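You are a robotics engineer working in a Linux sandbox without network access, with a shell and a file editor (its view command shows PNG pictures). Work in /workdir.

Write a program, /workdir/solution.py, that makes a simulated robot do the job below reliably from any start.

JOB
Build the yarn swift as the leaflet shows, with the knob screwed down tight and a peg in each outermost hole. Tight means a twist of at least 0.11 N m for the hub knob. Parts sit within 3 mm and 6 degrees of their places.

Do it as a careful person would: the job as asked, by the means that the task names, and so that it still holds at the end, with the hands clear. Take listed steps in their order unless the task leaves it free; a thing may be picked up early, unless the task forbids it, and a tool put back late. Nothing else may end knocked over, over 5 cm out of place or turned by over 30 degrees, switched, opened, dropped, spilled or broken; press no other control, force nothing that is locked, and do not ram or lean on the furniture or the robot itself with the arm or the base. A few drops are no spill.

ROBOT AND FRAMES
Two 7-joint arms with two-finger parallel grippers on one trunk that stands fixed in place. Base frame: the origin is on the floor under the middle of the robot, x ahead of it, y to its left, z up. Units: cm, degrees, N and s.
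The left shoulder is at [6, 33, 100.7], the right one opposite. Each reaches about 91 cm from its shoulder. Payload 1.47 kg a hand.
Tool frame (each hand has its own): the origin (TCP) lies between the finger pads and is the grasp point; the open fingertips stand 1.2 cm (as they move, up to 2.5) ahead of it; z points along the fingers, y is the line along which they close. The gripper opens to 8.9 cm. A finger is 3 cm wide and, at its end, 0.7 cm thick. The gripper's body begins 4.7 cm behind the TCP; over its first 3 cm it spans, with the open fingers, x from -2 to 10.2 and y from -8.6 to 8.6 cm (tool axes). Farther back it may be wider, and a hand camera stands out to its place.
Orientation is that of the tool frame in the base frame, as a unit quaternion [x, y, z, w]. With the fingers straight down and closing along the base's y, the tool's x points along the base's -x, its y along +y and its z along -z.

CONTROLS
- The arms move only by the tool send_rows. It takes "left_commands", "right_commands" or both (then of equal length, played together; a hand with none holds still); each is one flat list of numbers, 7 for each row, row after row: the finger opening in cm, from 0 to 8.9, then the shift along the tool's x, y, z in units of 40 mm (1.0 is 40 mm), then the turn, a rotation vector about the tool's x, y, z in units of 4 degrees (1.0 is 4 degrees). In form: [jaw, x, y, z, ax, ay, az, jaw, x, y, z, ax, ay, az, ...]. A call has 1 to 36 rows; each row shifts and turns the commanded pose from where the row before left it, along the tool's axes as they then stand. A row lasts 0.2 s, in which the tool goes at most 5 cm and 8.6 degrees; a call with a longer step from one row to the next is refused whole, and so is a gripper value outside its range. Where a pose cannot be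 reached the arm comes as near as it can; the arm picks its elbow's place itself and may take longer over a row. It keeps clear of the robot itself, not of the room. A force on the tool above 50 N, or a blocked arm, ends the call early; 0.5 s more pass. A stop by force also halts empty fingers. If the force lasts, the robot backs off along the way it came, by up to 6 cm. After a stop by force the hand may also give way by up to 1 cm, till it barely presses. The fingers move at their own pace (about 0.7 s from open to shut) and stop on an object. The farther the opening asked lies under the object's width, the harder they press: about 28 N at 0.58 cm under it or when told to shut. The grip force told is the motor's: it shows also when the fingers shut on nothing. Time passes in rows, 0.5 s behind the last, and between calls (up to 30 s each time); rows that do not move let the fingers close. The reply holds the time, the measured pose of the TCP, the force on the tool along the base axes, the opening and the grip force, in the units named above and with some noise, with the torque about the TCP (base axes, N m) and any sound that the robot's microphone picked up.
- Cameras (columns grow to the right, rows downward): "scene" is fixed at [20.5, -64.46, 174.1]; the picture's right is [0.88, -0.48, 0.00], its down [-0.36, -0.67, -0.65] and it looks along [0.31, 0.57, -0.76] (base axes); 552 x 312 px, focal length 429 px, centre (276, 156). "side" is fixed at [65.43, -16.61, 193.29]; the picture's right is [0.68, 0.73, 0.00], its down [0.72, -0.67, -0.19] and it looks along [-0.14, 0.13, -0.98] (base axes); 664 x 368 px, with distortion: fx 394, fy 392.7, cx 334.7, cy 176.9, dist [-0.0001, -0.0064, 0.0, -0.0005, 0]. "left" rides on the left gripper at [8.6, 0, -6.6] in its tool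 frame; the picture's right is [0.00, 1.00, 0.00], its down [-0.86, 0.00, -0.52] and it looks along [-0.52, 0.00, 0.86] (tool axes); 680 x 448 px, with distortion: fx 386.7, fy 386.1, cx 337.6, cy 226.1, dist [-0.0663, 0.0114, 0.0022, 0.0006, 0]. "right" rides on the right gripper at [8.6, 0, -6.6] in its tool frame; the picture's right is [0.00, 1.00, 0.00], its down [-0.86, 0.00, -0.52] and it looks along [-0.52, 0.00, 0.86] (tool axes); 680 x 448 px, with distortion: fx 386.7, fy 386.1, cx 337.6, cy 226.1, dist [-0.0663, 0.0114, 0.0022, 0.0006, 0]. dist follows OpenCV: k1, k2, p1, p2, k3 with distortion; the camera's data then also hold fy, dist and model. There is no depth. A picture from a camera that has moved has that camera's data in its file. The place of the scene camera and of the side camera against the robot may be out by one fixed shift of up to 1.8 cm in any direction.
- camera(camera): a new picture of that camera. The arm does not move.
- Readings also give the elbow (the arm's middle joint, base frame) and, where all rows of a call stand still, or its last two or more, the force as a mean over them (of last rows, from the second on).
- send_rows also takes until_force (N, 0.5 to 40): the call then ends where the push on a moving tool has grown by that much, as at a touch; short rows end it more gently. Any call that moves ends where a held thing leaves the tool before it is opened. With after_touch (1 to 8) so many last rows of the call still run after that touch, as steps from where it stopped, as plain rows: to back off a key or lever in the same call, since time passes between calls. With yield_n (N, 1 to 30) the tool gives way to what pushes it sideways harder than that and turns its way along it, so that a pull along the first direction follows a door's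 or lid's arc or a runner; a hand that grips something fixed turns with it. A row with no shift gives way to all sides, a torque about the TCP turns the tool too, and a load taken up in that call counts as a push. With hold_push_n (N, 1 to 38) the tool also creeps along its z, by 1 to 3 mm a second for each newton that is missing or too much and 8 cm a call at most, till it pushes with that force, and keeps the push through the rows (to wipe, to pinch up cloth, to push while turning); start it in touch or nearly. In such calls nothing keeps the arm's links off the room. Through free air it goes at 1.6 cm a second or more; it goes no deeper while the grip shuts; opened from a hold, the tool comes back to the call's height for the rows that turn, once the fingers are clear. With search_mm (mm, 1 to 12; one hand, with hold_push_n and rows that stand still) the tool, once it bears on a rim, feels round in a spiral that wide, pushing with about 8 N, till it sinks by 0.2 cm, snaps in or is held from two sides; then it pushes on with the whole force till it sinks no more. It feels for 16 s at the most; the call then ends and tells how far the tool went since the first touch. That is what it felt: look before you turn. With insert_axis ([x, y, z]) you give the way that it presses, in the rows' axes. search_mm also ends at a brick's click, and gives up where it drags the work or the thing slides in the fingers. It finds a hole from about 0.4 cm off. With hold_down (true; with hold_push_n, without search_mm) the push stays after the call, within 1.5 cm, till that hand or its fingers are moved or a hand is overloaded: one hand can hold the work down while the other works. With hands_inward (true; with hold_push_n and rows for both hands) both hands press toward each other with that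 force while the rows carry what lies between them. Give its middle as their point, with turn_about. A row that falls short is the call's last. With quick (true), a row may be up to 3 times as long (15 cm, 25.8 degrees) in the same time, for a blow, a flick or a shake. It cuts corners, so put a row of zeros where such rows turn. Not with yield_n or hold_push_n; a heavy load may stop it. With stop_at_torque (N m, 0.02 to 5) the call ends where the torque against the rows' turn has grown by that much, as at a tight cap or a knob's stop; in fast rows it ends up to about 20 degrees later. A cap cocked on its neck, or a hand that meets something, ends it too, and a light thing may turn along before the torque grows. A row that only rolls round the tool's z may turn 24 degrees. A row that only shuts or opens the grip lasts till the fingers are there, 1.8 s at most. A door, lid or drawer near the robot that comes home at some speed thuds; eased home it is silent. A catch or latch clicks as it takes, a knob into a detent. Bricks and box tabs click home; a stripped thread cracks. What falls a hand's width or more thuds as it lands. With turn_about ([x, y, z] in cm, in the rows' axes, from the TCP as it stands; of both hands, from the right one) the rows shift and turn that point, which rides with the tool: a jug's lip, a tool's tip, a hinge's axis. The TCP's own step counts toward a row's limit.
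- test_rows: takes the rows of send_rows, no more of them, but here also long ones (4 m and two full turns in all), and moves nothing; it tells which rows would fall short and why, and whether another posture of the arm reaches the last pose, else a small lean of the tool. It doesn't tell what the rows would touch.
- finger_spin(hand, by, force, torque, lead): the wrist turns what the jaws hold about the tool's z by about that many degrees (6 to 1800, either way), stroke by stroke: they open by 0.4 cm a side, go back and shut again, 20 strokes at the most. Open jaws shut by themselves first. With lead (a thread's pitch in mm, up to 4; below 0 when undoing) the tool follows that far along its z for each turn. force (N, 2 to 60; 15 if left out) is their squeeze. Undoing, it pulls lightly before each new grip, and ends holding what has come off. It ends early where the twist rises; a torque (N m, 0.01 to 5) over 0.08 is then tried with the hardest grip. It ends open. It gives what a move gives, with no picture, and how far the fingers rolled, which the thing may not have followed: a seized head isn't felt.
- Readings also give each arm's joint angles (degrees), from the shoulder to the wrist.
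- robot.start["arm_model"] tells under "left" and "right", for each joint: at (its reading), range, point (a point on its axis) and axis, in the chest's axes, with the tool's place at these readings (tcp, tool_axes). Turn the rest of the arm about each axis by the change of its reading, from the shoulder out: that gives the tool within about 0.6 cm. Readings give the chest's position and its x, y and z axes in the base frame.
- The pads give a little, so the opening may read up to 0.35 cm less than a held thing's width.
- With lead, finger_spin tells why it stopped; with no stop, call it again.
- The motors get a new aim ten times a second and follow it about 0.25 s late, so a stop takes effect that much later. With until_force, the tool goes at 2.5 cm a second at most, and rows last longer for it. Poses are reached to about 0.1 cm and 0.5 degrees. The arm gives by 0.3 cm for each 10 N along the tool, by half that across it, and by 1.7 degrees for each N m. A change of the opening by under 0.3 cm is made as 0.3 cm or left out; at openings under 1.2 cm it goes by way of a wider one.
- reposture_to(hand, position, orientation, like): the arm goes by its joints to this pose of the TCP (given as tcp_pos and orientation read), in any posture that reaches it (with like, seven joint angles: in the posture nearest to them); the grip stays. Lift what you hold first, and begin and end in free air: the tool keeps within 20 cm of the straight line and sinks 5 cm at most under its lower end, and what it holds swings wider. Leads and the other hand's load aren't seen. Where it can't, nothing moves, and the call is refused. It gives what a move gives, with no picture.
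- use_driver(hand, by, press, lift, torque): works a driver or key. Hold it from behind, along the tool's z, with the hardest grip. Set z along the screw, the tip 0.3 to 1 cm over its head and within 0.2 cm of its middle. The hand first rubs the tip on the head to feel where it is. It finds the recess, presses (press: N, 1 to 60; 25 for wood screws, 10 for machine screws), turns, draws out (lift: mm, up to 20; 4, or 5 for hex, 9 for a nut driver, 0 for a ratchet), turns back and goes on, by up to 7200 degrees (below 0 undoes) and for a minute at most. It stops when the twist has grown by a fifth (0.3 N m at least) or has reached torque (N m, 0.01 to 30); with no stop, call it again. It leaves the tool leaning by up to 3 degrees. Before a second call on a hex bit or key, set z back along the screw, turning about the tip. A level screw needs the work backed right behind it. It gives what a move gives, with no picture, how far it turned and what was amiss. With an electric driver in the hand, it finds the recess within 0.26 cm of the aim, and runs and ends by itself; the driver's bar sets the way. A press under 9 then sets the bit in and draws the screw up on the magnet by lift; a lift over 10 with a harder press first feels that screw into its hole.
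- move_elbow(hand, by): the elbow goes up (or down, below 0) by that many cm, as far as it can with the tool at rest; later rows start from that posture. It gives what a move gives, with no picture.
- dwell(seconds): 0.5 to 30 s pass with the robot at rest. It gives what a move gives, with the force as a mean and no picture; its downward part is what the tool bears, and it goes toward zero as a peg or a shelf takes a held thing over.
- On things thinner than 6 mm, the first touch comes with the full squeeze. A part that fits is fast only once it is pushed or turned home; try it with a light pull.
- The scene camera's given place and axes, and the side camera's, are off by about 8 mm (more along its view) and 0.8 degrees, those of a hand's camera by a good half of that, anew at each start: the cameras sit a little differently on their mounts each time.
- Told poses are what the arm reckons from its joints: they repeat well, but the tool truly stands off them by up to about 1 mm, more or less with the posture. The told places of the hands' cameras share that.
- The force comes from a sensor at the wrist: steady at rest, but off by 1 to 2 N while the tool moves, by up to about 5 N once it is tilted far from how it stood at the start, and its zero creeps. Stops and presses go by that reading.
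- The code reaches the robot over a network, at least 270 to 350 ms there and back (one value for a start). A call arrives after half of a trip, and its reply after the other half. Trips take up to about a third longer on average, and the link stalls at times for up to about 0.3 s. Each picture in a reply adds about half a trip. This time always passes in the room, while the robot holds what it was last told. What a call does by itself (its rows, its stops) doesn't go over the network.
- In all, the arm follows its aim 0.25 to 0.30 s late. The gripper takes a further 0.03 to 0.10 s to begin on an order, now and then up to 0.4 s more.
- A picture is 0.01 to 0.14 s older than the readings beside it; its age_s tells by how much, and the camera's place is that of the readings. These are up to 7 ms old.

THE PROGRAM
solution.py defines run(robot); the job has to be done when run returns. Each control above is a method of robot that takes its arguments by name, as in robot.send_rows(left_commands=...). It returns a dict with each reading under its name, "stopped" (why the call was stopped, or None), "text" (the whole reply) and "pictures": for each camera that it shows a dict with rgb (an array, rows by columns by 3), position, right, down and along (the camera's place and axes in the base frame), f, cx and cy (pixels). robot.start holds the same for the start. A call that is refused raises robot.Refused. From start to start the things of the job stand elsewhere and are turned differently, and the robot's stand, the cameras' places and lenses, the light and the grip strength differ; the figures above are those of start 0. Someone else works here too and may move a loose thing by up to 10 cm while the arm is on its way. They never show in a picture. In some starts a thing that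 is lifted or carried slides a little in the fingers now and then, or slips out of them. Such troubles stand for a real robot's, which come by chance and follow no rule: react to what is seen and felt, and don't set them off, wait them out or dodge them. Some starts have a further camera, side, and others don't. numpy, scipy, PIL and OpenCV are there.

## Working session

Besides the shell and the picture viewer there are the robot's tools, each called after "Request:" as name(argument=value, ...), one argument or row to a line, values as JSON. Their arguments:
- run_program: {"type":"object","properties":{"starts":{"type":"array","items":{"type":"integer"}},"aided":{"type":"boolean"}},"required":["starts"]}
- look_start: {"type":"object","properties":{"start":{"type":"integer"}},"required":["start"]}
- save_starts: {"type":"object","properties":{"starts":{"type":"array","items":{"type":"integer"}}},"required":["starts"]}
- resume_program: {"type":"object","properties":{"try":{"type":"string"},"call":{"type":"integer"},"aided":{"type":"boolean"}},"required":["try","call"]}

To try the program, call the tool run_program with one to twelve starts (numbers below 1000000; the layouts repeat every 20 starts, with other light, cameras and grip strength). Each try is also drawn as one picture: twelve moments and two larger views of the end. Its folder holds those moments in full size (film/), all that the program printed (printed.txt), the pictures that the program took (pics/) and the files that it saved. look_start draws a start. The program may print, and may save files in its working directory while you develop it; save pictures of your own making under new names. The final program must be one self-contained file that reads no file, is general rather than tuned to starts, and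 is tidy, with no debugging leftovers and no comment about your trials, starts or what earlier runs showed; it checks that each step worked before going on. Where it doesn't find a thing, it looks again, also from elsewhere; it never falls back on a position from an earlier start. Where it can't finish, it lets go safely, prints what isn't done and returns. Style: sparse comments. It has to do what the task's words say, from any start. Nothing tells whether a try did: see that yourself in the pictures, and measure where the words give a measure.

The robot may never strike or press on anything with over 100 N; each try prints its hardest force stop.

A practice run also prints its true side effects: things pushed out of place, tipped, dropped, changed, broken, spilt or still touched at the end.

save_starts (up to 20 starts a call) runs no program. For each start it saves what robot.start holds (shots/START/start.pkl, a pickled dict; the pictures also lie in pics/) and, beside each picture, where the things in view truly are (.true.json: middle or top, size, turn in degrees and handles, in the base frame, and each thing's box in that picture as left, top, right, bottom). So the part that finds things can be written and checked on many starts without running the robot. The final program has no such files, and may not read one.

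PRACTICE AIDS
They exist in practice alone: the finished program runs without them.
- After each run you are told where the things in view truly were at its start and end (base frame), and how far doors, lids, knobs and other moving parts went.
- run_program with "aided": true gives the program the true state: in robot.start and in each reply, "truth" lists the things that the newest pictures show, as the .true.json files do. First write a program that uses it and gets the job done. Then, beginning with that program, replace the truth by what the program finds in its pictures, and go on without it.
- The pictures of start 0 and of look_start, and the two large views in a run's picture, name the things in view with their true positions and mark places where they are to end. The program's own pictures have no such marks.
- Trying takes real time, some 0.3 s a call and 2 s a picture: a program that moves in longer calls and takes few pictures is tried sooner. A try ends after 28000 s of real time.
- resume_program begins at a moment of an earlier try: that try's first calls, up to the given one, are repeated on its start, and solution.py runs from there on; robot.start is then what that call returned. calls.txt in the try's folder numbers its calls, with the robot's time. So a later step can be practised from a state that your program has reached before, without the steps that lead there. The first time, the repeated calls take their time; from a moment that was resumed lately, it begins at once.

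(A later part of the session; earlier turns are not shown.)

```bash
cd /workdir && cat dev/see.py
```

```text
"""Builds the yarn swift: spacer, washer, crossed arms and knob on the post, then the four pegs.

Poses are 4 x 4 matrices in the base frame (cm, degrees). A part's own frame has its origin
in the middle of its underside and z up. A heading is the direction of a frame's x axis.
"""
from collections import namedtuple

import cv2
import numpy as np
from scipy import ndimage
from scipy.spatial.transform import Rotation

inv, norm = np.linalg.inv, np.linalg.norm


class Trouble(Exception):
    """A step did not work and has to be tried again."""


# Geometry

def pose(at=(0, 0, 0), turn=(0, 0, 0)):
    T = np.eye(4)
    T[:3, :3] = turn if np.ndim(turn) == 2 else Rotation.from_rotvec(turn, degrees=True).as_matrix()
    T[:3, 3] = at
    return T


def upright(x, y, z, heading=0):
    return pose((x, y, z), (0, 0, heading))


def raised(T, by):
    return pose((0, 0, by)) @ T


def apply(T, points):
    return np.asarray(points, float) @ T[:3, :3].T + T[:3, 3]


def rotvec(T):
    return Rotation.from_matrix(T[:3, :3]).as_rotvec(degrees=True)


def bearing(v):
    return np.degrees(np.arctan2(v[1], v[0]))


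def heading_of(T):
    return bearing(T[:, 0])


def tilt_of(T):
    return np.degrees(np.arccos(np.clip(T[2, 2], -1, 1)))


def apart(a, b):
    return norm(a[:2, 3] - b[:2, 3])


def wrap(angle):
    return (angle + 180) % 360 - 180


def ring(angles):
    a = np.radians(angles)
    return np.stack([np.cos(a), np.sin(a), 0 * a], -1)


def solve(residual, sigma, weight=1.0, scales=(1e6,) * 3, start=0):
    """Robust Gauss-Newton fit of corrections that are expected to lie within sigma of zero."""
    prior = np.array(sigma, float) ** -2
    x = np.zeros(len(prior)) + start
    for scale in scales:
        e = residual(x)
        J = np.stack([residual(x + 1e-3 * k) - e for k in np.eye(len(x))]) * 1e3
        w = weight / (1 + (e / scale) ** 2) ** 2
        x -= np.linalg.solve(J * w @ J.T + np.diag(prior), J * w @ e + prior * x)
    return x, residual(x)


# The parts

class Part:
    """A turned shape given by (height, radius) pairs, or the top face of a bar of half length `half`.

    holes are (x, height, radius); grip is the fingertips' height over the underside.
    """

    def __init__(self, name, colour, profile, width, grip, half=0, holes=()):
        self.name, self.colour, self.width, self.grip, self.half, self.holes = name, colour, width, grip, half, holes
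        h, r = np.array(profile, float).T
        self.height, self.radius = h[-1], r.max()
        self.h = np.union1d(h, np.arange(h[0], h[-1], 0.12))
        self.r = np.interp(self.h, h, r)
        if half:
            self.cloud = np.array([(x, y, h[0]) for x in np.linspace(-half, half, 35) for y in (-r[0], 0, r[0])])
        else:
            self.cloud = np.vstack([b * ring(np.arange(0, 360, 15)) + (0, 0, a) for a, b in profile])

    def gap(self, camera, rays):
        """Angle by which each ray passes outside the shape; camera is given in the part's frame."""
        eye, d = camera[:3, 3], rays @ camera[:3, :3].T
        t = (self.h - eye[2]) / (d[:, 2:] + 1e-9)
        x, y = eye[0] + t * d[:, :1], eye[1] + t * d[:, 1:2]
        off = np.maximum(abs(x) - self.half, abs(y) - self.r) if self.half else np.hypot(x, y) - self.r
        return np.where(t > 0, off / abs(t), 1).min(axis=1)


PEG_HOLES = [(x, 1.8, 0.5) for x in (-15.5, -12, -8.5, 8.5, 12, 15.5)]
FOOT = Part('foot', 'brown', [(0.4, 6.43), (1.6, 6.43), (1.9, 6.25), (2.6, 2.2)], 0.8, 3.4)
SPACER = Part('spacer', 'brown', [(0, 2.17), (2.2, 2.17)], 4.4, 0.5, holes=[(0, 2.2, 0.43)])
WASHER = Part('washer', 'white', [(0, 2.1), (0.4, 2.1)], 4.2, -0.3)
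LOWER = Part('arm with the notch up', 'pale', [(1.8, 1.4)], 2.8, 0.35, 17, [(0, 0.9, 0.43)] + PEG_HOLES)
UPPER = Part('arm with the notch down', 'pale', [(1.8, 1.4)], 2.8, 0.35, 17, [(0, 1.8, 0.43)] + PEG_HOLES)
KNOB = Part('knob', 'teal', [(0.1, 1.47), (2, 1.47), (2.25, 1.28), (2.5, 0.6)], 3.0, 0.65)
PEG = Part('peg', 'pink', [(1.45, 0.97), (3.5, 0.99), (4.5, 0.76), (7.9, 0.76), (8.6, 1.07), (9.1, 0.93), (9.5, 0.62)],
           2.05, 7.4)


# Seeing

CAMERA = pose((8.6, 0, -6.6), np.array([[0, -0.85568, -0.5175], [1, 0, 0], [0, -0.5175, 0.85568]]))
CELL = 0.2
GRID = np.stack(np.meshgrid(np.arange(10, 90, CELL), np.arange(-65, 80, CELL), indexing='ij'), -1)
Fit = namedtuple('Fit', 'pose score support holes')


def sample(image, pixels):
    at = np.moveaxis(pixels[..., ::-1], -1, 0)
    if image.ndim == 3:
        return np.stack([sample(image[..., k], pixels) for k in range(3)], -1)
    return ndimage.map_coordinates(image.astype(np.float32, copy=False), at, order=1, mode='nearest')


class View:
    """A hand camera's picture, with its colours taken relative to the green mat's."""

    def __init__(self, picture, mount):
        axes = Rotation.from_matrix(np.array([picture[k] for k in ('right', 'down', 'along')]).T)
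        self.told = pose(picture['position'], axes.as_matrix())
        self.tool, self.camera = self.told @ inv(CAMERA), self.told @ mount
        self.f = picture['f']
        self.lens = np.array([[self.f, 0, picture['cx']], [0, picture.get('fy', self.f), picture['cy']], [0, 0, 1]])
        self.dist = np.array(picture.get('dist', [0] * 5), float)
        rgb = picture['rgb'].astype(np.float32) + 1
        self.size = np.array(rgb.shape[1::-1])
        smooth = cv2.GaussianBlur(rgb, (0, 0), 1)
        r, g, b = cv2.split(smooth)
        green = (g > 1.3 * r) & (g > 0.85 * b) & (g > 40)
        mat = np.median(rgb[green], axis=0) if green.sum() > 2000 else np.float32([64, 106, 89])
        self.image = rgb / mat
        r, light, b = cv2.split(np.log(smooth / mat))
        red, blue = r - light, b - light
        self.masks = {
            'mat': (abs(red) < 0.25) & (abs(blue) < 0.1),
            'brown': (red > 0.42) & (blue < 0.06) & (light < 0.25),
            'wood': (red > 0.5) & (blue < -0.03),
            'pale': (red > 0.45) & (blue < 0.05) & (light > 0.1),
            'white': (red > 0.15) & (red - blue < 0.66) & (light > 0.3),
            'pink': (red > 0.75) & (blue > 0.27),
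            'teal': (red < 0.15) & (blue - 0.25 * red > 0.09)}

    def project(self, points):
        """Pixels of base-frame points; those far outside the picture come out at -1."""
        local = apply(inv(self.camera), points)
        seen = norm(local[..., :2], axis=-1) < 1.6 * local[..., 2]
        x, y = np.moveaxis(local[..., :2] / np.where(seen, local[..., 2], 1e9)[..., None], -1, 0)
        k1, k2, p1, p2, k3 = self.dist
        rr = x * x + y * y
        k = 1 + rr * (k1 + rr * (k2 + rr * k3))
        bent = np.stack([x * k + 2 * p1 * x * y + p2 * (rr + 2 * x * x), y * k + 2 * p2 * x * y + p1 * (rr + 2 * y * y)], -1)
        return np.where(seen[..., None], bent * self.lens.diagonal()[:2] + self.lens[:2, 2], -1)

    def inside(self, pixels, margin=0):
        return ((pixels >= margin) & (pixels <= self.size - 1 - margin)).all(axis=-1)

    def rays(self, pixels):
        if not len(pixels):
            return np.zeros((0, 3))
        flat = cv2.undistortPoints(np.array(pixels, float).reshape(-1, 1, 2), self.lens, self.dist)[:, 0]
        return np.c_[flat, np.ones(len(flat))]

    def on_plane(self, pixels, z):
        d = self.rays(pixels) @ self.camera[:3, :3].T
        return self.camera[:3, 3] + d * ((z - self.camera[2, 3]) / np.minimum(d[:, 2:], -1e-3))

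    def shows(self, colour, points):
        pixels = self.project(points)
        return sample(self.masks[colour], pixels) * self.inside(pixels)

    def outline(self, part, T, gate):
        """Rays through the colour edges, found to a fraction of a pixel, that lie near the part's outline."""
        mask = ~self.masks['mat'] if part.colour == 'brown' else self.masks[part.colour]
        mask = ndimage.binary_opening(mask, np.ones((2, 2)))
        p = np.argwhere(mask & ~ndimage.binary_erosion(mask))[:, ::-1].astype(float)
        p = p[self.inside(p, 5)]
        p = p[abs(part.gap(inv(T) @ self.camera, self.rays(p))) * self.f < gate]
        soft = cv2.GaussianBlur(mask.astype(np.float32), (0, 0), 2)
        out = -np.stack([sample(g, p) for g in np.gradient(soft)[::-1]], -1)
        out /= norm(out, axis=1, keepdims=True) + 1e-9
        for _ in range(3):
            line = sample(self.image, p[:, None] + out[:, None] * np.linspace(-4, 4, 17)[:, None])
            outer = line[:, -3:].mean(axis=1)
            step = line[:, :3].mean(axis=1) - outer
            share = np.einsum('ijk,ik->ij', line[:, 3:-3] - outer[:, None], step) / ((step ** 2).sum(1)[:, None] + 1e-6)
            shift = (share.clip(-0.2, 1.2).mean(axis=1) - 0.5) * 5.5
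            p = p + out * shift[:, None]
        good = (sample(mask, p - 3 * out) > 0.5) & (sample(mask, p + 3 * out) < 0.5)
        return self.rays(p[good & (abs(shift) < 0.3) & (norm(step, axis=1) > 0.15)])

    def hole(self, T, hole, search):
        """Pixel of the middle of a hole whose rim shows within `search` cm of its expected place, or None."""
        x, h, radius = hole
        middle = np.array([x, 0, h], float)
        at = apply(T, middle)
        if not self.inside(self.project(apply(T, middle + radius * ring(np.arange(0, 360, 90)))), 3).all():
            return None
        rim, fine = ring(np.arange(0, 360, 15)), 1.6 * norm(at - self.camera[:3, 3]) / self.f
        grid = np.stack(np.meshgrid(*[np.linspace(-1, 1, 11)] * 2, [0]), -1).reshape(-1, 1, 3)
        for span in (search, search / 4, search / 20):
            d = max(fine, span / 5)
            inner, outer = (sample(self.image[..., 0], self.project(apply(T, middle + span * grid + r * rim)))
                            for r in (radius - d, radius + d))
            drop = (outer - inner) / np.median(outer, axis=1, keepdims=True)
            best = np.tanh(2 * np.maximum(drop, -0.5 * drop)).mean(axis=1).argmax()
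            middle = middle + span * grid[best, 0]
        return self.project(apply(T, middle)) if np.percentile(drop[best], 30) > 0.12 else None

    def fit(self, part, T, sigma, gate=0.8):
        """Refines a part's pose; sigma is its doubt along and about its own axes."""
        guess, x = T, np.zeros(6)
        scale = self.f / max(4, norm(apply(T, (0, 0, part.height / 2)) - self.camera[:3, 3]))
        for gate in (gate, 0.25):
            rays = self.outline(part, T, gate * scale + 2)
            count, rays = len(rays), rays[::len(rays) // 250 + 1]
            found = [(hole, self.hole(T, hole, gate)) for hole in part.holes]
            found = [(hole, pixel) for hole, pixel in found if pixel is not None]
            spots = np.array([(hole[0], 0, hole[1]) for hole, _ in found]).reshape(-1, 3)
            pixels = np.array([pixel for _, pixel in found]).reshape(-1, 2)

            def residual(x):
                T = guess @ pose(x[:3], x[3:])
                return np.r_[part.gap(inv(T) @ self.camera, rays) * self.f, (self.project(apply(T, spots)) - pixels).ravel()]

            weight = np.r_[np.full(len(rays), min(0.3, 40 / (len(rays) + 1))), np.full(pixels.size, 5.0)]
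            x, e = solve(residual, sigma, weight, np.geomspace(gate * scale + 2, 1.2, 7), x)
            T = guess @ pose(x[:3], x[3:])
        close = 1 / (1 + (e / 1.5) ** 2) ** 2
        score = close[:len(rays)].sum() * count / max(1, len(rays))
        holes = [hole for (hole, _), miss in zip(found, norm(e[len(rays):].reshape(-1, 2), axis=1)) if miss < 2]
        local = apply(inv(self.camera) @ T, part.cloud)
        hull = cv2.convexHull(np.float32(local[:, :2] / np.maximum(local[:, 2:], 1) * self.f))
        return Fit(T, score + 30 * len(holes), score / (0.9 * cv2.arcLength(hull, True) + 1), holes)

    def plan(self, colour, z):
        """Where the colour shows on the level z, over the cells of GRID."""
        return self.shows(colour, np.dstack([GRID, np.full(GRID.shape[:2], z)])).astype(np.float32)

    def spots(self, colour, z, inner, outer, weights, least):
        """Places on the level z where a disc of one radius stands out from the ring round it."""
        n = int(outer / CELL) + 1
        r = CELL * np.hypot(*np.mgrid[-n:n + 1, -n:n + 1])
        zones = r <= inner, (r > inner + 0.25) & (r <= outer)
        match = cv2.filter2D(self.plan(colour, z), -1, sum(w * zone / zone.sum() for w, zone in zip(weights, zones)))
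        match = cv2.GaussianBlur(match, (0, 0), 0.7)
        peaks = (match > least) & (match == ndimage.maximum_filter(match, n + 2))
        return GRID[peaks][np.argsort(-match[peaks])]

    def find(self, part, floor, allowed):
        """Fits of the upright parts of this kind that stand on the level floor, or a little over it."""
        if part.half:
            return self.find_arms(part, floor, allowed)
        top = part.h[part.r > 0.99 * part.radius].max()
        seeds = self.spots(part.colour, floor + top, part.radius - 0.1, part.radius + 0.9, (1, -0.7), 0.45)
        fits = [self.fit(part, upright(x, y, floor), (1, 1, 0.6, 0.1, 0.1, 0.1)) for x, y in seeds[allowed(seeds)][:10]]
        body = part.cloud * (0.7, 0.7, 1)
        return [fit for fit in fits if fit.support > 0.5 and abs(fit.pose[2, 3] - floor) < 2
                and self.shows(part.colour, apply(fit.pose, body)).mean() > 0.7]

    def find_arms(self, part, floor, allowed):
        pits = self.spots('pale', floor + part.height, 0.35, 1.25, (-1, 1), 0.65)
        pits, fits = pits[allowed(pits)], []
        for i, j in np.argwhere(abs(norm(pits[:, None] - pits, axis=2) - 7) < 0.5):
            T = upright(*(pits[i] + (pits[j] - pits[i]) * 15.5 / norm(pits[j] - pits[i])), floor, bearing(pits[j] - pits[i]))
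            expected = apply(T, [(x, 0, 0) for x, _, _ in part.holes])[:, :2]
            if (norm(expected[:, None] - pits, axis=2).min(axis=1) < 1.2).sum() >= 4:
                fit = self.fit(part, T, (1, 1, 0.6, 0.1, 0.3, 3), 1.1)
                if len(fit.holes) >= 4 and self.is_kind(part, fit.pose):
                    fits.append(fit)
        return fits

    def is_kind(self, arm, T):
        """The two arms differ in the height of their middle hole's rim."""
        pixel = self.hole(T, (0, 1.35, 0.43), 0.8)
        if pixel is None:
            return False
        low, high = norm(self.project(apply(T, [(0, 0, 0.9), (0, 0, 1.8)])) - pixel, axis=1)
        return (high - low if arm is LOWER else low - high) > 1.2

    def spokes(self, hub, z, count, near, span):
        """Heading of the arms that lie on the hub with their tops at the level z."""
        headings = near + np.arange(-span, span, 0.5)
        along = ring(headings[:, None] + np.arange(count) * 360 / count)[:, :, None]
        across = np.cross((0, 0, 1), along)
        line = np.r_[hub[:2, 3], z] + along * np.arange(5, 16.6, 0.5)[:, None]
        match = sum(w * self.shows('pale', line + across * y) for y, w in ((-1.9, -0.6), (-0.9, 1), (0.9, 1), (1.9, -0.6)))
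        return headings[ndimage.gaussian_filter1d(match.sum(axis=(1, 2)), 3).argmax()]
```

```bash
cd /workdir && cat dev/act.py
```

```text
# Moving

DOWN = pose(turn=(180, 0, 0))


def fingertips(opening):
    """How far the fingertips stand ahead of the tool's origin."""
    return np.sqrt(5.5 ** 2 - (opening / 2 - 0.9) ** 2) - 3.0


def over(x, y, z, heading, pitch=0):
    """Tool pointing down with its camera toward the heading; pitch swings the fingers that way."""
    return upright(x, y, z, heading) @ DOWN @ pose(turn=(0, pitch, 0))


def room_for_hand(T, width, opening, points):
    """Least distance of the fingers and the gripper's body, coming down to the pose T, from these tops."""
    x, y, z = apply(inv(T), points).T
    y, tip = abs(y), fingertips(width)

    def distance(x_mid, x_half, y_low, y_high, z_low):
        d = np.stack([abs(x - x_mid) - x_half, np.maximum(y_low - y, y - y_high), (z - z_low) * 2])
        return (norm(np.maximum(d, 0), axis=0) + np.minimum(d.max(axis=0), 0)).min()

    return min(distance(0, 1.6, width / 2, opening / 2 + 1.6, tip), distance(0, 2, width / 2, opening / 2 + 4.2, -1.8),
               distance(4.1, 6.1, -9, 8.6, -4.7))


class Hand:
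    def __init__(self, robot, side):
        self.robot, self.side, self.sign = robot, side, 1 if side == 'left' else -1
        self.shoulder = np.add(robot.start['chest position'], robot.start['arm_model'][side]['point'][0])
        self.state = robot.start
        self.jaw = 8.9
        self.mount = np.eye(4)
        self.sag, self.lean = np.zeros(3), np.eye(3)
        self.part = self.held = None
        self.parked = False

    def read(self, name):
        return self.state[f'{self.side}_{name}']

    def reading(self):
        return pose(self.read('tcp_pos'), Rotation.from_quat(self.read('orientation')).as_matrix())

    def pose(self):
        T = self.reading()
        return pose(T[:3, 3] + self.sag, self.lean @ T[:3, :3])

    def look(self):
        """Takes a picture. Its camera data tell the tool's pose better than the plain readings do."""
        view = View(self.robot.camera(camera=self.side)['pictures'][self.side], self.mount)
        T = self.reading()
        self.sag, self.lean = view.tool[:3, 3] - T[:3, 3], view.tool[:3, :3] @ T[:3, :3].T
        return view

    def roll(self, T):
        """About the angle of the last wrist joint at this pose."""
        return wrap(bearing(T[:, 1]) + 90 - bearing(T[:3, 3] - self.shoulder))

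    def spare(self, T):
        """Reach to spare at this pose, outward and inward; below zero it is out of reach."""
        out = T[:3, 3] - self.shoulder
        flange = out - 24.7 * T[:3, 2]
        across = flange - (flange @ T[:3, 2]) * T[:3, 2]
        return min(63 - norm(flange - 7.6 * across / norm(across)), norm(out[:2]) - 24)

    def rows(self, start, end, roll, pace):
        turn = start[:3, :3].T @ end[:3, :3]
        axis = np.cross((0, 0, 1), turn[:, 2])
        swing = axis / (norm(axis) + 1e-9) * tilt_of(turn)
        twist = heading_of(pose(turn=-swing)[:3, :3] @ turn)
        sweep = wrap(bearing(end[:3, 3] - self.shoulder) - bearing(start[:3, 3] - self.shoulder))
        twist += 360 * round((roll - self.roll(end) - sweep - twist) / 360)
        shift = end[:3, 3] - start[:3, 3]
        n = int(max(norm(shift) / pace, np.hypot(norm(swing), twist) / 8)) + 1
        way = [pose(start[:3, 3] + s * shift) @ pose(turn=start[:3, :3]) @ pose(turn=s * swing) @ pose(turn=(0, 0, s * twist))
               for s in np.linspace(0, 1, n + 1)]
        steps = [inv(a) @ b for a, b in zip(way, way[1:])]
        return [[self.jaw, *step[:3, 3] / 4, *rotvec(step) / 4] for step in steps]

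    def send(self, rows, **stops):
        """Plays the rows; tells whether they were cut short."""
        self.parked = False
        for i in range(0, len(rows), 36):
            flat = [float(v) for row in rows[i:i + 36] for v in row]
            self.state = self.robot.send_rows(**{self.side + '_commands': flat}, **stops)
            if self.state['stopped']:
                return True
        return False

    def as_read(self, T):
        return pose(T[:3, 3] - self.sag, self.lean.T @ T[:3, :3])

    def move(self, *targets, pace=4.0, rest=1, **stops):
        way = [self.reading()] + [self.as_read(T) for T in targets]
        roll, rows = self.sign * self.read('joint angles')[6], []
        for start, end in zip(way, way[1:]):
            rows += self.rows(start, end, roll, pace) + [[self.jaw] + [0] * 6] * rest
            roll = self.roll(end)
        stopped = self.send(rows, **stops)
        self.check_load()
        miss = inv(way[-1]) @ self.reading()
        if stopped or norm(miss[:3, 3]) > 1 or norm(rotvec(miss)) > 4:
            raise Trouble(f"the {self.side} hand fell short of its pose ({self.state['stopped'] or 'out of reach'})")

    def press(self, depth, force, pace):
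        """Goes straight down till it is pushed back; returns the part of the way that is left."""
        start = self.reading()
        self.send(self.rows(start, raised(start, -depth), self.roll(start), pace), until_force=force)
        self.check_load()
        return depth - (start[2, 3] - self.reading()[2, 3])

    def fingers(self, opening):
        self.jaw = opening
        self.send([[opening] + [0] * 6])
        return self.read('opening')

    def let_go(self, opening):
        self.part = self.held = None
        self.fingers(opening)

    def check_load(self):
        if self.part and self.read('opening') < self.part.width / 2:
            name, self.part, self.held = self.part.name, None, None
            raise Trouble(f'the {name} slipped out of the fingers')

    def unwind(self, T):
        """Goes to the pose T in the plain posture with the elbow up."""
        like = [-self.sign * bearing(T[:3, 3] - self.shoulder), 0, 0, 100, 0, 80, self.sign * self.roll(T)]
        self.state = self.robot.reposture_to(hand=self.side, position=T[:3, 3].tolist(), like=[float(a) for a in like],
                                             orientation=Rotation.from_matrix(T[:3, :3]).as_quat().tolist())


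# The job

POST_TOP = 8.3
SEATS = {SPACER: 2.6, WASHER: 4.8, LOWER: 5.2, UPPER: 5.2, KNOB: 7.15}
ARM_GRIP_OFFSET = 3.6
PIN_LENGTH = 1.5
TIGHT = 0.16
HEADINGS = np.arange(0, 360, 5.0)


class Job:
    def __init__(self, robot):
        self.robot = robot
        self.hands = [Hand(robot, 'left'), Hand(robot, 'right')]
        self.board, self.half = upright(48, 7, 75), np.array([19, 44])
        self.mat_seen = np.zeros(GRID.shape[:2], bool)
        self.loose = {part: [] for part in (FOOT, SPACER, WASHER, LOWER, UPPER, KNOB, PEG)}
        self.built = []
        self.hub = None
        self.cross = 0
        self.pegged = set()

    @property
    def floor(self):
        return self.board[2, 3]

    # What stands where

    def on_board(self, points):
        """How far inside the board's edge the points lie."""
        local = (np.asarray(points)[..., :2] - self.board[:2, 3]) @ self.board[:2, :2]
        return (self.half - abs(local)).min(axis=-1)

    def seat(self, part, heading=0):
        return upright(*self.hub[:2, 3], self.hub[2, 3] + SEATS[part], heading)

    def peg_seat(self, heading):
        return self.seat(UPPER, heading) @ pose((15.5, 0, UPPER.height - PIN_LENGTH))

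    def assembly(self):
        things = [(part, self.seat(part, self.cross + 90 * (part is UPPER))) for part in self.built]
        things += [(PEG, self.peg_seat(self.cross + 90 * k)) for k in self.pegged]
        return things + ([(FOOT, self.hub)] if self.hub is not None else [])

    def obstacles(self, but=None):
        things = [(part, T) for part, poses in self.loose.items() for T in poses if T is not but] + self.assembly()
        points = [apply(T, part.cloud) for part, T in things]
        points += [apply(T, [(0, 0, POST_TOP)]) for part, T in things if part is FOOT]
        leaflet = [(self.half[0] + 1.5 + 0.45 * h, y, h - 1) for h in (2, 6, 9, 14, 20, 26) for y in range(-44, 45, 2)]
        return np.vstack(points + [apply(self.board, leaflet)])

    def clutter(self, view, part, T):
        """Low wooden things, such as racks, that the picture shows on the board round a part."""
        pixels = np.argwhere(ndimage.binary_erosion(view.masks['wood'], iterations=2))[::5, ::-1]
        pixels = pixels[part.gap(inv(T) @ view.camera, view.rays(pixels)) * view.f > 4]
        points = view.on_plane(pixels, self.floor + 0.8)
        return points[(self.on_board(points) > 1) & (norm(points - T[:3, 3], axis=1) < 9)] + (0, 0, 0.8)

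    def note_board(self, view):
        self.mat_seen |= view.plan('mat', self.floor) > 0.5
        labels, count = ndimage.label(ndimage.binary_opening(self.mat_seen, iterations=5))
        if count:
            cells = GRID[labels == np.bincount(labels.ravel())[1:].argmax() + 1]
            middle, size, angle = cv2.minAreaRect(np.float32(cells))
            quarters = round(angle / 90)
            self.board = upright(*middle, self.floor, angle - 90 * quarters)
            self.half = np.array(size[::-1] if quarters % 2 else size) / 2

    def note_parts(self, view, found):
        def allowed(points):
            pixels = view.project(np.c_[points, np.full(len(points), top)])
            free = (self.on_board(points) > -12) & (points[:, 0] < self.board[0, 3] + self.half[0] + 4)
            for other, T in self.assembly():
                free &= other.gap(inv(T) @ view.camera, view.rays(pixels)) > 0
            return free

        for part, fits in found.items():
            top = self.floor + part.height
            for fit in view.find(part, self.floor, allowed):
                same = [other for other in fits if apart(other.pose, fit.pose) < 2.5]
                if all(fit.support > other.support for other in same):
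                    fits[:] = [other for other in fits if apart(other.pose, fit.pose) >= 2.5] + [fit]

    def survey(self, shift=(0, 0)):
        """Looks the whole board over from above and notes where the loose parts are."""
        found = {part: [] for part in self.loose if part not in self.built and (part is not FOOT or self.hub is None)}
        for hand, offsets in zip(self.hands, ((26, 4), (-8, -26))):
            for y in offsets:
                x, y, z = apply(self.board, (shift[0] - 1, shift[1] + y, 36))
                self.go(hand, self.in_reach(hand, over(x, y, z, 0, 26)))
                view = hand.look()
                if self.hub is None:
                    self.note_board(view)
                self.note_parts(view, found)
        for part, fits in found.items():
            count = 4 - len(self.pegged) if part is PEG else 1
            self.loose[part] = [fit.pose for fit in sorted(fits, key=lambda fit: -fit.support)[:count]]

    def search(self, *parts):
        for shift in ((0, 0), (5, 9), (-6, -9), (6, -5)):
            if all(self.loose[part] for part in parts):
                return
            self.survey(shift)
        missing = [part.name for part in parts if not self.loose[part]]
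        if missing:
            raise Trouble('the ' + ' and the '.join(missing) + ' could not be found')

    # Getting about

    def in_reach(self, hand, T):
        toward = np.r_[hand.shoulder[:2] - T[:2, 3], 0]
        while hand.spare(T) < 1 and norm(hand.shoulder[:2] - T[:2, 3]) > 30:
            T = pose(toward / norm(toward)) @ T
        return T

    def rest_pose(self, hand):
        return over(32, 56 * hand.sign, self.floor + 34, 40 * hand.sign)

    def park(self, hand):
        if not hand.parked:
            self.travel(hand, self.rest_pose(hand))
            hand.parked = True

    def travel(self, hand, target):
        """Up, across and down, with the fingers and what they hold clear of all that lies on the way."""
        start, points = hand.pose(), self.obstacles()
        line = np.linspace(start[:2, 3], target[:2, 3], 30)
        off = norm(points[:, None, :2] - line, axis=2).min(axis=1)
        hanging = [(14, -4.7), (hand.jaw / 2 + 5, 2.5)]
        if hand.part:
            hanging.append((max(hand.part.half + ARM_GRIP_OFFSET * bool(hand.part.half), hand.part.radius) + 2.5, hand.held[2, 3]))
        level = max(points[off < radius, 2].max(initial=self.floor + 1.6) + down + 1.3 for radius, down in hanging)
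        up, above = (raised(T, max(0, level - T[2, 3])) for T in (start, target))
        way = [T for T, end in ((up, start), (above, target)) if T[2, 3] > end[2, 3]]
        hand.move(*way, target, pace=3.0 if hand.part else 4.5)

    def go(self, hand, target):
        for other in self.hands:
            if other is not hand:
                self.park(other)
        self.travel(hand, target)

    def ready(self):
        for hand in self.hands:
            here = hand.pose()
            hand.move(raised(here, max(0.5, self.floor + 35 - here[2, 3])))
        for hand in self.hands:
            hand.unwind(self.rest_pose(hand))
            hand.parked = True

    def hand_for(self, T):
        spare = [min(hand.spare(over(*T[:2, 3], self.floor + z, 0)) for z in (3, 16)) for hand in self.hands]
        return self.hands[int(np.argmax(np.minimum(spare, 14) + 0.01 * np.array(spare)))]

    def facing(self, hand, T, headings=HEADINGS):
        """Of these headings the one nearest to the hand's present one that leaves the wrist room to turn."""
        now = hand.roll(hand.pose())
        rolls = np.array([hand.roll(over(*T[:3, 3], a)) for a in headings])
        return headings[np.argmin(abs(rolls - now) + 3 * np.maximum(abs(rolls) - 90, 0))]

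    # Picking up

    def grip_for(self, hand, part, T, clutter=np.zeros((0, 3))):
        """The tool's pose for taking a part, turned so as to leave most room, and the part's pose to go with it."""
        points = np.vstack([self.obstacles(but=T), clutter])
        points = points[norm(points[:, :2] - T[:2, 3], axis=1) < 22]
        height = max(part.grip, self.floor + 0.12 - T[2, 3]) + fingertips(part.width)
        grip = pose((-ARM_GRIP_OFFSET * bool(part.half), 0, height)) @ DOWN
        now = hand.roll(hand.pose())

        def merit(turned):
            tool = turned @ grip
            room = room_for_hand(tool, part.width, self.opening_for(part), points) if len(points) else 9
            roll = hand.roll(tool)
            strain = 0.008 * max(abs(roll) - 110, 0) + 0.2 * max(abs(roll) - 155, 0)
            return min(room, 1.5) - strain - 0.001 * abs(roll - now) + min(hand.spare(tool), 0)

        headings = heading_of(T) + np.array([0, 180]) if part.half else HEADINGS
        turned = max((upright(*T[:3, 3], a) for a in headings), key=merit)
        return turned @ grip, turned

    @staticmethod
    def opening_for(part):
        return part.width + 1.8

    def refit(self, view, part, T, gate):
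        """The pose of a loose part that was last seen at T, or None if it is not there."""
        fit = view.fit(part, T, (1, 1, 0.6, 0.1, 0.1, 3), gate)
        good = len(fit.holes) >= 3 and view.is_kind(part, fit.pose) if part.half else fit.support > 0.4
        if not good:
            return None
        if part not in (WASHER, PEG) and self.hub is not None and abs(fit.pose[2, 3] - self.floor) < 0.5:
            fit = view.fit(part, upright(*fit.pose[:2, 3], self.floor, heading_of(fit.pose)), (1, 1, 0.04, 0.1, 0.1, 3), 0.4)
        return fit.pose

    def pick(self, part):
        self.search(part)
        poses = self.loose[part]
        poses.sort(key=lambda T: apart(T, self.board))
        hand = self.hand_for(poses[0])
        hand.jaw = self.opening_for(part)
        tool, T = self.grip_for(hand, part, poses[0])
        for look in range(5):
            hover = max(9 if look == 0 or part.half or part is FOOT else 5, 0) if part is not PEG else 5
            (self.go if look == 0 else self.travel)(hand, raised(tool, hover))
            view = hand.look()
            seen = self.refit(view, part, T, 1.8 if look == 0 else 0.8)
            if seen is None:
                poses.clear()
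                raise Trouble(f'the {part.name} is not where it was')
            poses[0] = seen
            tool, T = self.grip_for(hand, part, seen, self.clutter(view, part, seen) if part not in (FOOT, PEG) else np.zeros((0, 3)))
            if look and apart(tool, view.tool) < 0.3 and abs(wrap(heading_of(tool) - heading_of(view.tool))) < 12:
                break
        hand.move(raised(tool, 3.5))
        if hand.press(hand.pose()[2, 3] - tool[2, 3], 5, 0.3) > 0.3:
            poses.clear()
            raise Trouble(f'the fingers met something on the way to the {part.name}')
        T = upright(*T[:3, 3], heading_of(T))
        opening = hand.fingers(0)
        del poses[0]
        if not part.width - 0.45 < opening < part.width + 0.3:
            poses.clear()
            hand.let_go(self.opening_for(part))
            raise Trouble(f'the fingers did not close on the {part.name}')
        hand.part, hand.held = part, inv(hand.pose()) @ T
        hand.held = pose((hand.held[0, 3], 0, hand.held[2, 3])) @ DOWN
        return hand

    def in_hand(self, hand, view):
        """Measures how the held part sits between the fingers."""
        part = hand.part
        expected = view.tool @ hand.held
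        swing = 3 if part is PEG else 0.2
        firm = view.fit(part, expected, (0.3, 0.3, 0.04, swing, 0.3, 0.3), 0.5)
        free = view.fit(part, expected, (1, 0.3, 1, swing, 8, 0.3), 1.0)
        fit = free if free.score > 1.15 * firm.score + 10 else firm
        if fit.score < 60:
            raise Trouble(f'the {part.name} is not seen in the fingers')
        hand.held = inv(view.tool) @ fit.pose

    # The foot

    def site_margin(self, xy):
        """By how much a place for the foot leaves room for both hands and for the arms to swing."""
        margins = [self.on_board(xy) - 9]
        for hand in self.hands:
            d = norm(xy - hand.shoulder[:2], axis=1)
            margins += [(59 - d) / 2, d - 32]
        for part, room in ((PEG, 18.5), (SPACER, 9), (KNOB, 9.5), (WASHER, 10), (LOWER, 9), (UPPER, 12)):
            for T in self.loose[part]:
                margins.append(norm(xy[:, None] - apply(T, part.cloud)[:, :2], axis=2).min(axis=1) - room)
        return np.min(margins, axis=0)

    def best_site(self):
        here = self.loose[FOOT][0][:2, 3]
        cells = GRID[::5, ::5].reshape(-1, 2)
        sites = np.vstack([here, cells[self.on_board(cells) > 7]])
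        worth = np.minimum(self.site_margin(sites), 2.5) - 0.02 * norm(sites - here, axis=1)
        worth[0] += 2
        return sites[worth.argmax()]

    def stand_foot(self):
        """Leaves the foot where it is if there is room to build, or else carries it by its post to such a place."""
        self.search(*self.loose)
        site = self.best_site()
        if norm(site - self.loose[FOOT][0][:2, 3]) > 1.5:
            hand = self.pick(FOOT)
            start = hand.pose()
            target = over(*site, start[2, 3] + 1, self.facing(hand, upright(*site, 0)))
            self.travel(hand, target)
            hand.press(1.3, 3, 0.15)
            hand.let_go(self.opening_for(FOOT))
            self.loose[FOOT] = [hand.pose() @ DOWN @ pose((0, 0, self.floor - hand.pose()[2, 3]))]
            hand.move(raised(hand.pose(), 8))
        for hand in self.hands[::-1]:
            self.calibrate(hand)
        self.hub = self.loose[FOOT].pop()

    def calibrate(self, hand):
        """Finds how the camera really sits on the hand, from views of the foot from all sides."""
        foot, views = self.loose[FOOT][0], []
        ahead = bearing(foot[:3, 3] - hand.shoulder)
        hand.jaw = 8.9
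        for roll, height, side, pitch in ((-120, 13, 0, 0), (-60, 22, 0, 0), (0, 14, 6, 18), (0, 14, -6, -18),
                                          (60, 22, 0, 0), (120, 13, 0, 0)):
            T = over(*foot[:2, 3], foot[2, 3], ahead + roll, pitch) @ pose((0, side, -height))
            self.go(hand, self.in_reach(hand, T))
            views.append(hand.look())
            foot = self.refit(views[-1], FOOT, foot, 1.8)
            if foot is None:
                self.loose[FOOT].clear()
                raise Trouble('the foot is not where it was')
        for _ in range(2):
            seen = []
            for view in views:
                view.camera = view.told @ hand.mount
                seen.append((inv(view.told) @ view.fit(FOOT, foot, (2, 2, 2, 0.05, 0.05, 0.05), 1.5).pose)[:3, 3])

            def scatter(x):
                return np.ravel([apply(view.told @ pose(x[:3], x[3:6]), p) - foot[:3, 3] - x[6:] for view, p in zip(views, seen)])

            x, miss = solve(scatter, [0.4] * 3 + [0.6] * 3 + [9] * 3, 0.03 ** -2)
            hand.mount, foot = pose(x[:3], x[3:6]) @ hand.mount, upright(*foot[:3, 3] + x[6:])
        if miss.std() > 0.12:
            hand.mount = np.eye(4)
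            self.loose[FOOT].clear()
            raise Trouble('the foot moved while it was measured')
        self.loose[FOOT] = [foot]
        self.board[2, 3] = foot[2, 3]

    def see_hub(self, view):
        guess = upright(*self.hub[:2, 3], self.floor)
        fit = view.fit(FOOT, guess, (1, 1, 0.07, 0.05, 0.05, 0.05))
        if fit.support < 0.15:
            raise Trouble('the foot is not where it was')
        self.hub = upright(*fit.pose[:3, 3])

    # Putting on

    def align(self, hand, aim, gap, tolerance):
        """Brings the held part to `gap` over the pose that aim(view) gives, looking and correcting in turn."""
        for look in range(8):
            view = hand.look()
            self.in_hand(hand, view)
            target = raised(aim(view), gap)
            miss = inv(target) @ view.tool @ hand.held
            if norm(miss[:2, 3]) < tolerance * (1 + look / 8) and abs(miss[2, 3]) < 0.3 and norm(rotvec(miss)) < 1.2:
                return gap + miss[2, 3]
            tool = target @ inv(hand.held)
            hand.move(raised(tool, 0.4), tool, pace=1.0, rest=0)
        raise Trouble(f'the {hand.part.name} could not be lined up')

    def cross_heading(self):
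        """Heading for the first arm that keeps both arms off the knob and the first off the second."""
        def room(heading):
            first, second = (apply(self.seat(LOWER, heading + a), LOWER.cloud) for a in (0, 90))
            pairs = [(np.vstack([first, second]), apply(T, KNOB.cloud)) for T in self.loose[KNOB]]
            pairs += [(first, apply(T, UPPER.cloud)) for T in self.loose[UPPER]]
            return min([6] + [norm(a[:, None, :2] - b[:, :2], axis=2).min() for a, b in pairs])

        rooms = np.array([room(a) for a in HEADINGS])
        return HEADINGS[rooms > rooms.max() - 0.5]

    def see_cross(self, view, span=20):
        """Updates the cross's heading from a picture; returns the fit of one of its arms."""
        self.cross = view.spokes(self.hub, self.seat(LOWER)[2, 3] + LOWER.height, 4 if UPPER in self.built else 2, self.cross, span)
        return self.see_arm(view, 0)

    def see_arm(self, view, quarter):
        fit = view.fit(UPPER, self.seat(UPPER, self.cross + 90 * quarter), (0.15, 0.15, 0.1, 1.5, 2, 3))
        if len(fit.holes) < 2:
            raise Trouble('the arms on the hub are not seen well')
        self.cross = heading_of(fit.pose) - 90 * quarter
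        return fit.pose

    def put_on_post(self, part):
        """Takes a part and lowers it onto the post's tip; returns the hand, its way to the seat and that seat."""
        hand = self.pick(part)
        hand.move(raised(hand.pose(), 2.5))
        self.in_hand(hand, hand.look())
        headings = self.cross_heading() if part is LOWER else self.cross + np.array([90, 270]) if part is UPPER else HEADINGS
        heading = self.facing(hand, self.hub, headings)
        depth = POST_TOP - SEATS[part]

        def aim(view):
            nonlocal heading
            self.see_hub(view)
            if part is UPPER:
                self.see_cross(view)
                heading = self.cross + 90 + 180 * round((heading - self.cross - 90) / 180)
            return raised(self.seat(part, heading), depth)

        self.travel(hand, raised(self.seat(part, heading), depth + 2) @ inv(hand.held))
        for attempt in range(3):
            gap = self.align(hand, aim, 0.6, 0.05)
            left = hand.press(gap + (0.3 if part is KNOB else 1.6), 4, 0.1)
            if part is KNOB:
                return hand, heading
            if left < 0.2 and hand.press(depth - 1.6 + left + 0.1, 5, 0.15) < 0.7:
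                return hand, heading
            hand.move(raised(hand.pose(), POST_TOP + 1 - (hand.pose() @ hand.held)[2, 3] + self.floor), pace=1.0)
        raise Trouble(f'the {part.name} does not go onto the post')

    def fit_part(self, part):
        hand, heading = self.put_on_post(part)
        hand.let_go(part.width + 1.2)
        self.built.append(part)
        if part is LOWER:
            self.cross = heading
        hand.move(raised(hand.pose(), 9))
        hand.look()

    def fit_knob(self):
        hand, _ = self.put_on_post(KNOB)
        hand.part = hand.held = None
        for _ in range(5):
            hand.state = self.robot.finger_spin(hand=hand.side, by=1800, lead=1.0, torque=TIGHT)
            if 'twist' in (hand.state['stopped'] or ''):
                break
        hand.let_go(KNOB.width + 1.2)
        self.built.append(KNOB)
        hand.move(raised(hand.pose(), 7))
        hand.look()

    # The pegs

    def hole_margin(self, hand, heading):
        T = self.peg_seat(heading)
        tool = over(*T[:2, 3], T[2, 3] + 14, 0)
        return min([hand.spare(tool) - 1, self.on_board(T[:2, 3]) - 4] + [apart(T, peg) - 4 for peg in self.loose[PEG]])

    def swing(self, hand, start, turn):
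        """Turns the cross, with the open fingers astride the arm that points along `start`."""
        def astride(angle, flip):
            return self.seat(UPPER, angle) @ upright(10.5, 0, 0.8 + fingertips(4.2), flip) @ DOWN

        angles = np.linspace(start, start + turn, int(abs(turn) / 7) + 2)
        flip = min((0, 180), key=lambda flip: max(abs(hand.roll(astride(a, flip))) for a in angles))
        hand.jaw = 4.2
        self.go(hand, raised(astride(start, flip), 3))
        if hand.press(3, 3, 0.2) > 0.3:
            raise Trouble('the fingers met the arm they were to turn')
        hand.move(*[astride(a, flip) for a in angles[1:]], rest=0)
        self.cross += turn - 2.5 * np.sign(turn)
        hand.move(raised(hand.pose(), 4))

    def overview(self, hand):
        ahead = bearing(self.hub[:3, 3] - hand.shoulder)
        self.go(hand, self.in_reach(hand, over(*self.hub[:2, 3], self.floor + 24, ahead, 12)))
        view = hand.look()
        self.see_hub(view)
        self.see_cross(view, 45)
        return view

    def fit_peg(self):
        self.search(PEG)
        hand = self.hand_for(min(self.loose[PEG], key=lambda T: apart(T, self.board)))
        self.overview(hand)
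        turns = np.arange(-180, 181, 10)
        options = [(min(self.hole_margin(hand, self.cross + 90 * k + turn), 2) - 1.5 * bool(turn) - 0.003 * abs(turn), k, turn)
                   for k in range(4) if k not in self.pegged for turn in turns]
        _, k, turn = max(options)
        if turn:
            self.swing(hand, self.cross + 90 * k, turn)
            self.overview(hand)
        hand = self.pick(PEG)
        hand.move(raised(hand.pose(), 3), pace=1.0)
        self.in_hand(hand, hand.look())
        radial = self.cross + 90 * k
        heading = self.facing(hand, self.peg_seat(radial), radial + np.array([90, 270]))

        def aim(view):
            return upright(*apply(self.see_arm(view, k), (15.5, 0, UPPER.height)), heading)

        self.travel(hand, upright(*self.peg_seat(radial)[:3, 3] + (0, 0, PIN_LENGTH + 2), heading) @ inv(hand.held))
        for attempt in range(4):
            gap = self.align(hand, aim, 0.8, 0.04)
            left = hand.press(gap + PIN_LENGTH - 0.1, 2.5, 0.08)
            view = hand.look()
            self.in_hand(hand, view)
            sunk = aim(view)[2, 3] - (view.tool @ hand.held)[2, 3]
            if sunk > 0.9:
                break
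            hand.move(raised(hand.pose(), PIN_LENGTH + 1 - left), pace=0.5)
        else:
            raise Trouble('the peg does not go into its hole')
        hand.let_go(PEG.width + 1.2)
        self.pegged.add(k)
        hand.move(raised(hand.pose(), 5), pace=1.5)
        hand.look()

    # The whole

    def recover(self):
        for hand in self.hands:
            if hand.part:
                raise Trouble('holding')
            if not hand.parked:
                hand.move(raised(hand.pose(), 8))

    def steps(self):
        yield 'stand the foot', self.stand_foot
        for part in (SPACER, WASHER, LOWER, UPPER):
            yield f'put on the {part.name}', lambda part=part: self.fit_part(part)
        yield 'screw down the knob', self.fit_knob
        for n in range(4):
            yield f'put in peg {n + 1}', self.fit_peg

    def attempt(self, step):
        for tries_left in reversed(range(4)):
            try:
                return step()
            except Trouble as why:
                print('trouble:', why)
                if not tries_left:
                    raise
                self.recover()

    def build(self):
        self.ready()
        for name, step in self.steps():
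            self.attempt(step)
        for hand in self.hands:
            self.park(hand)


def run(robot):
    Job(robot).build()
```

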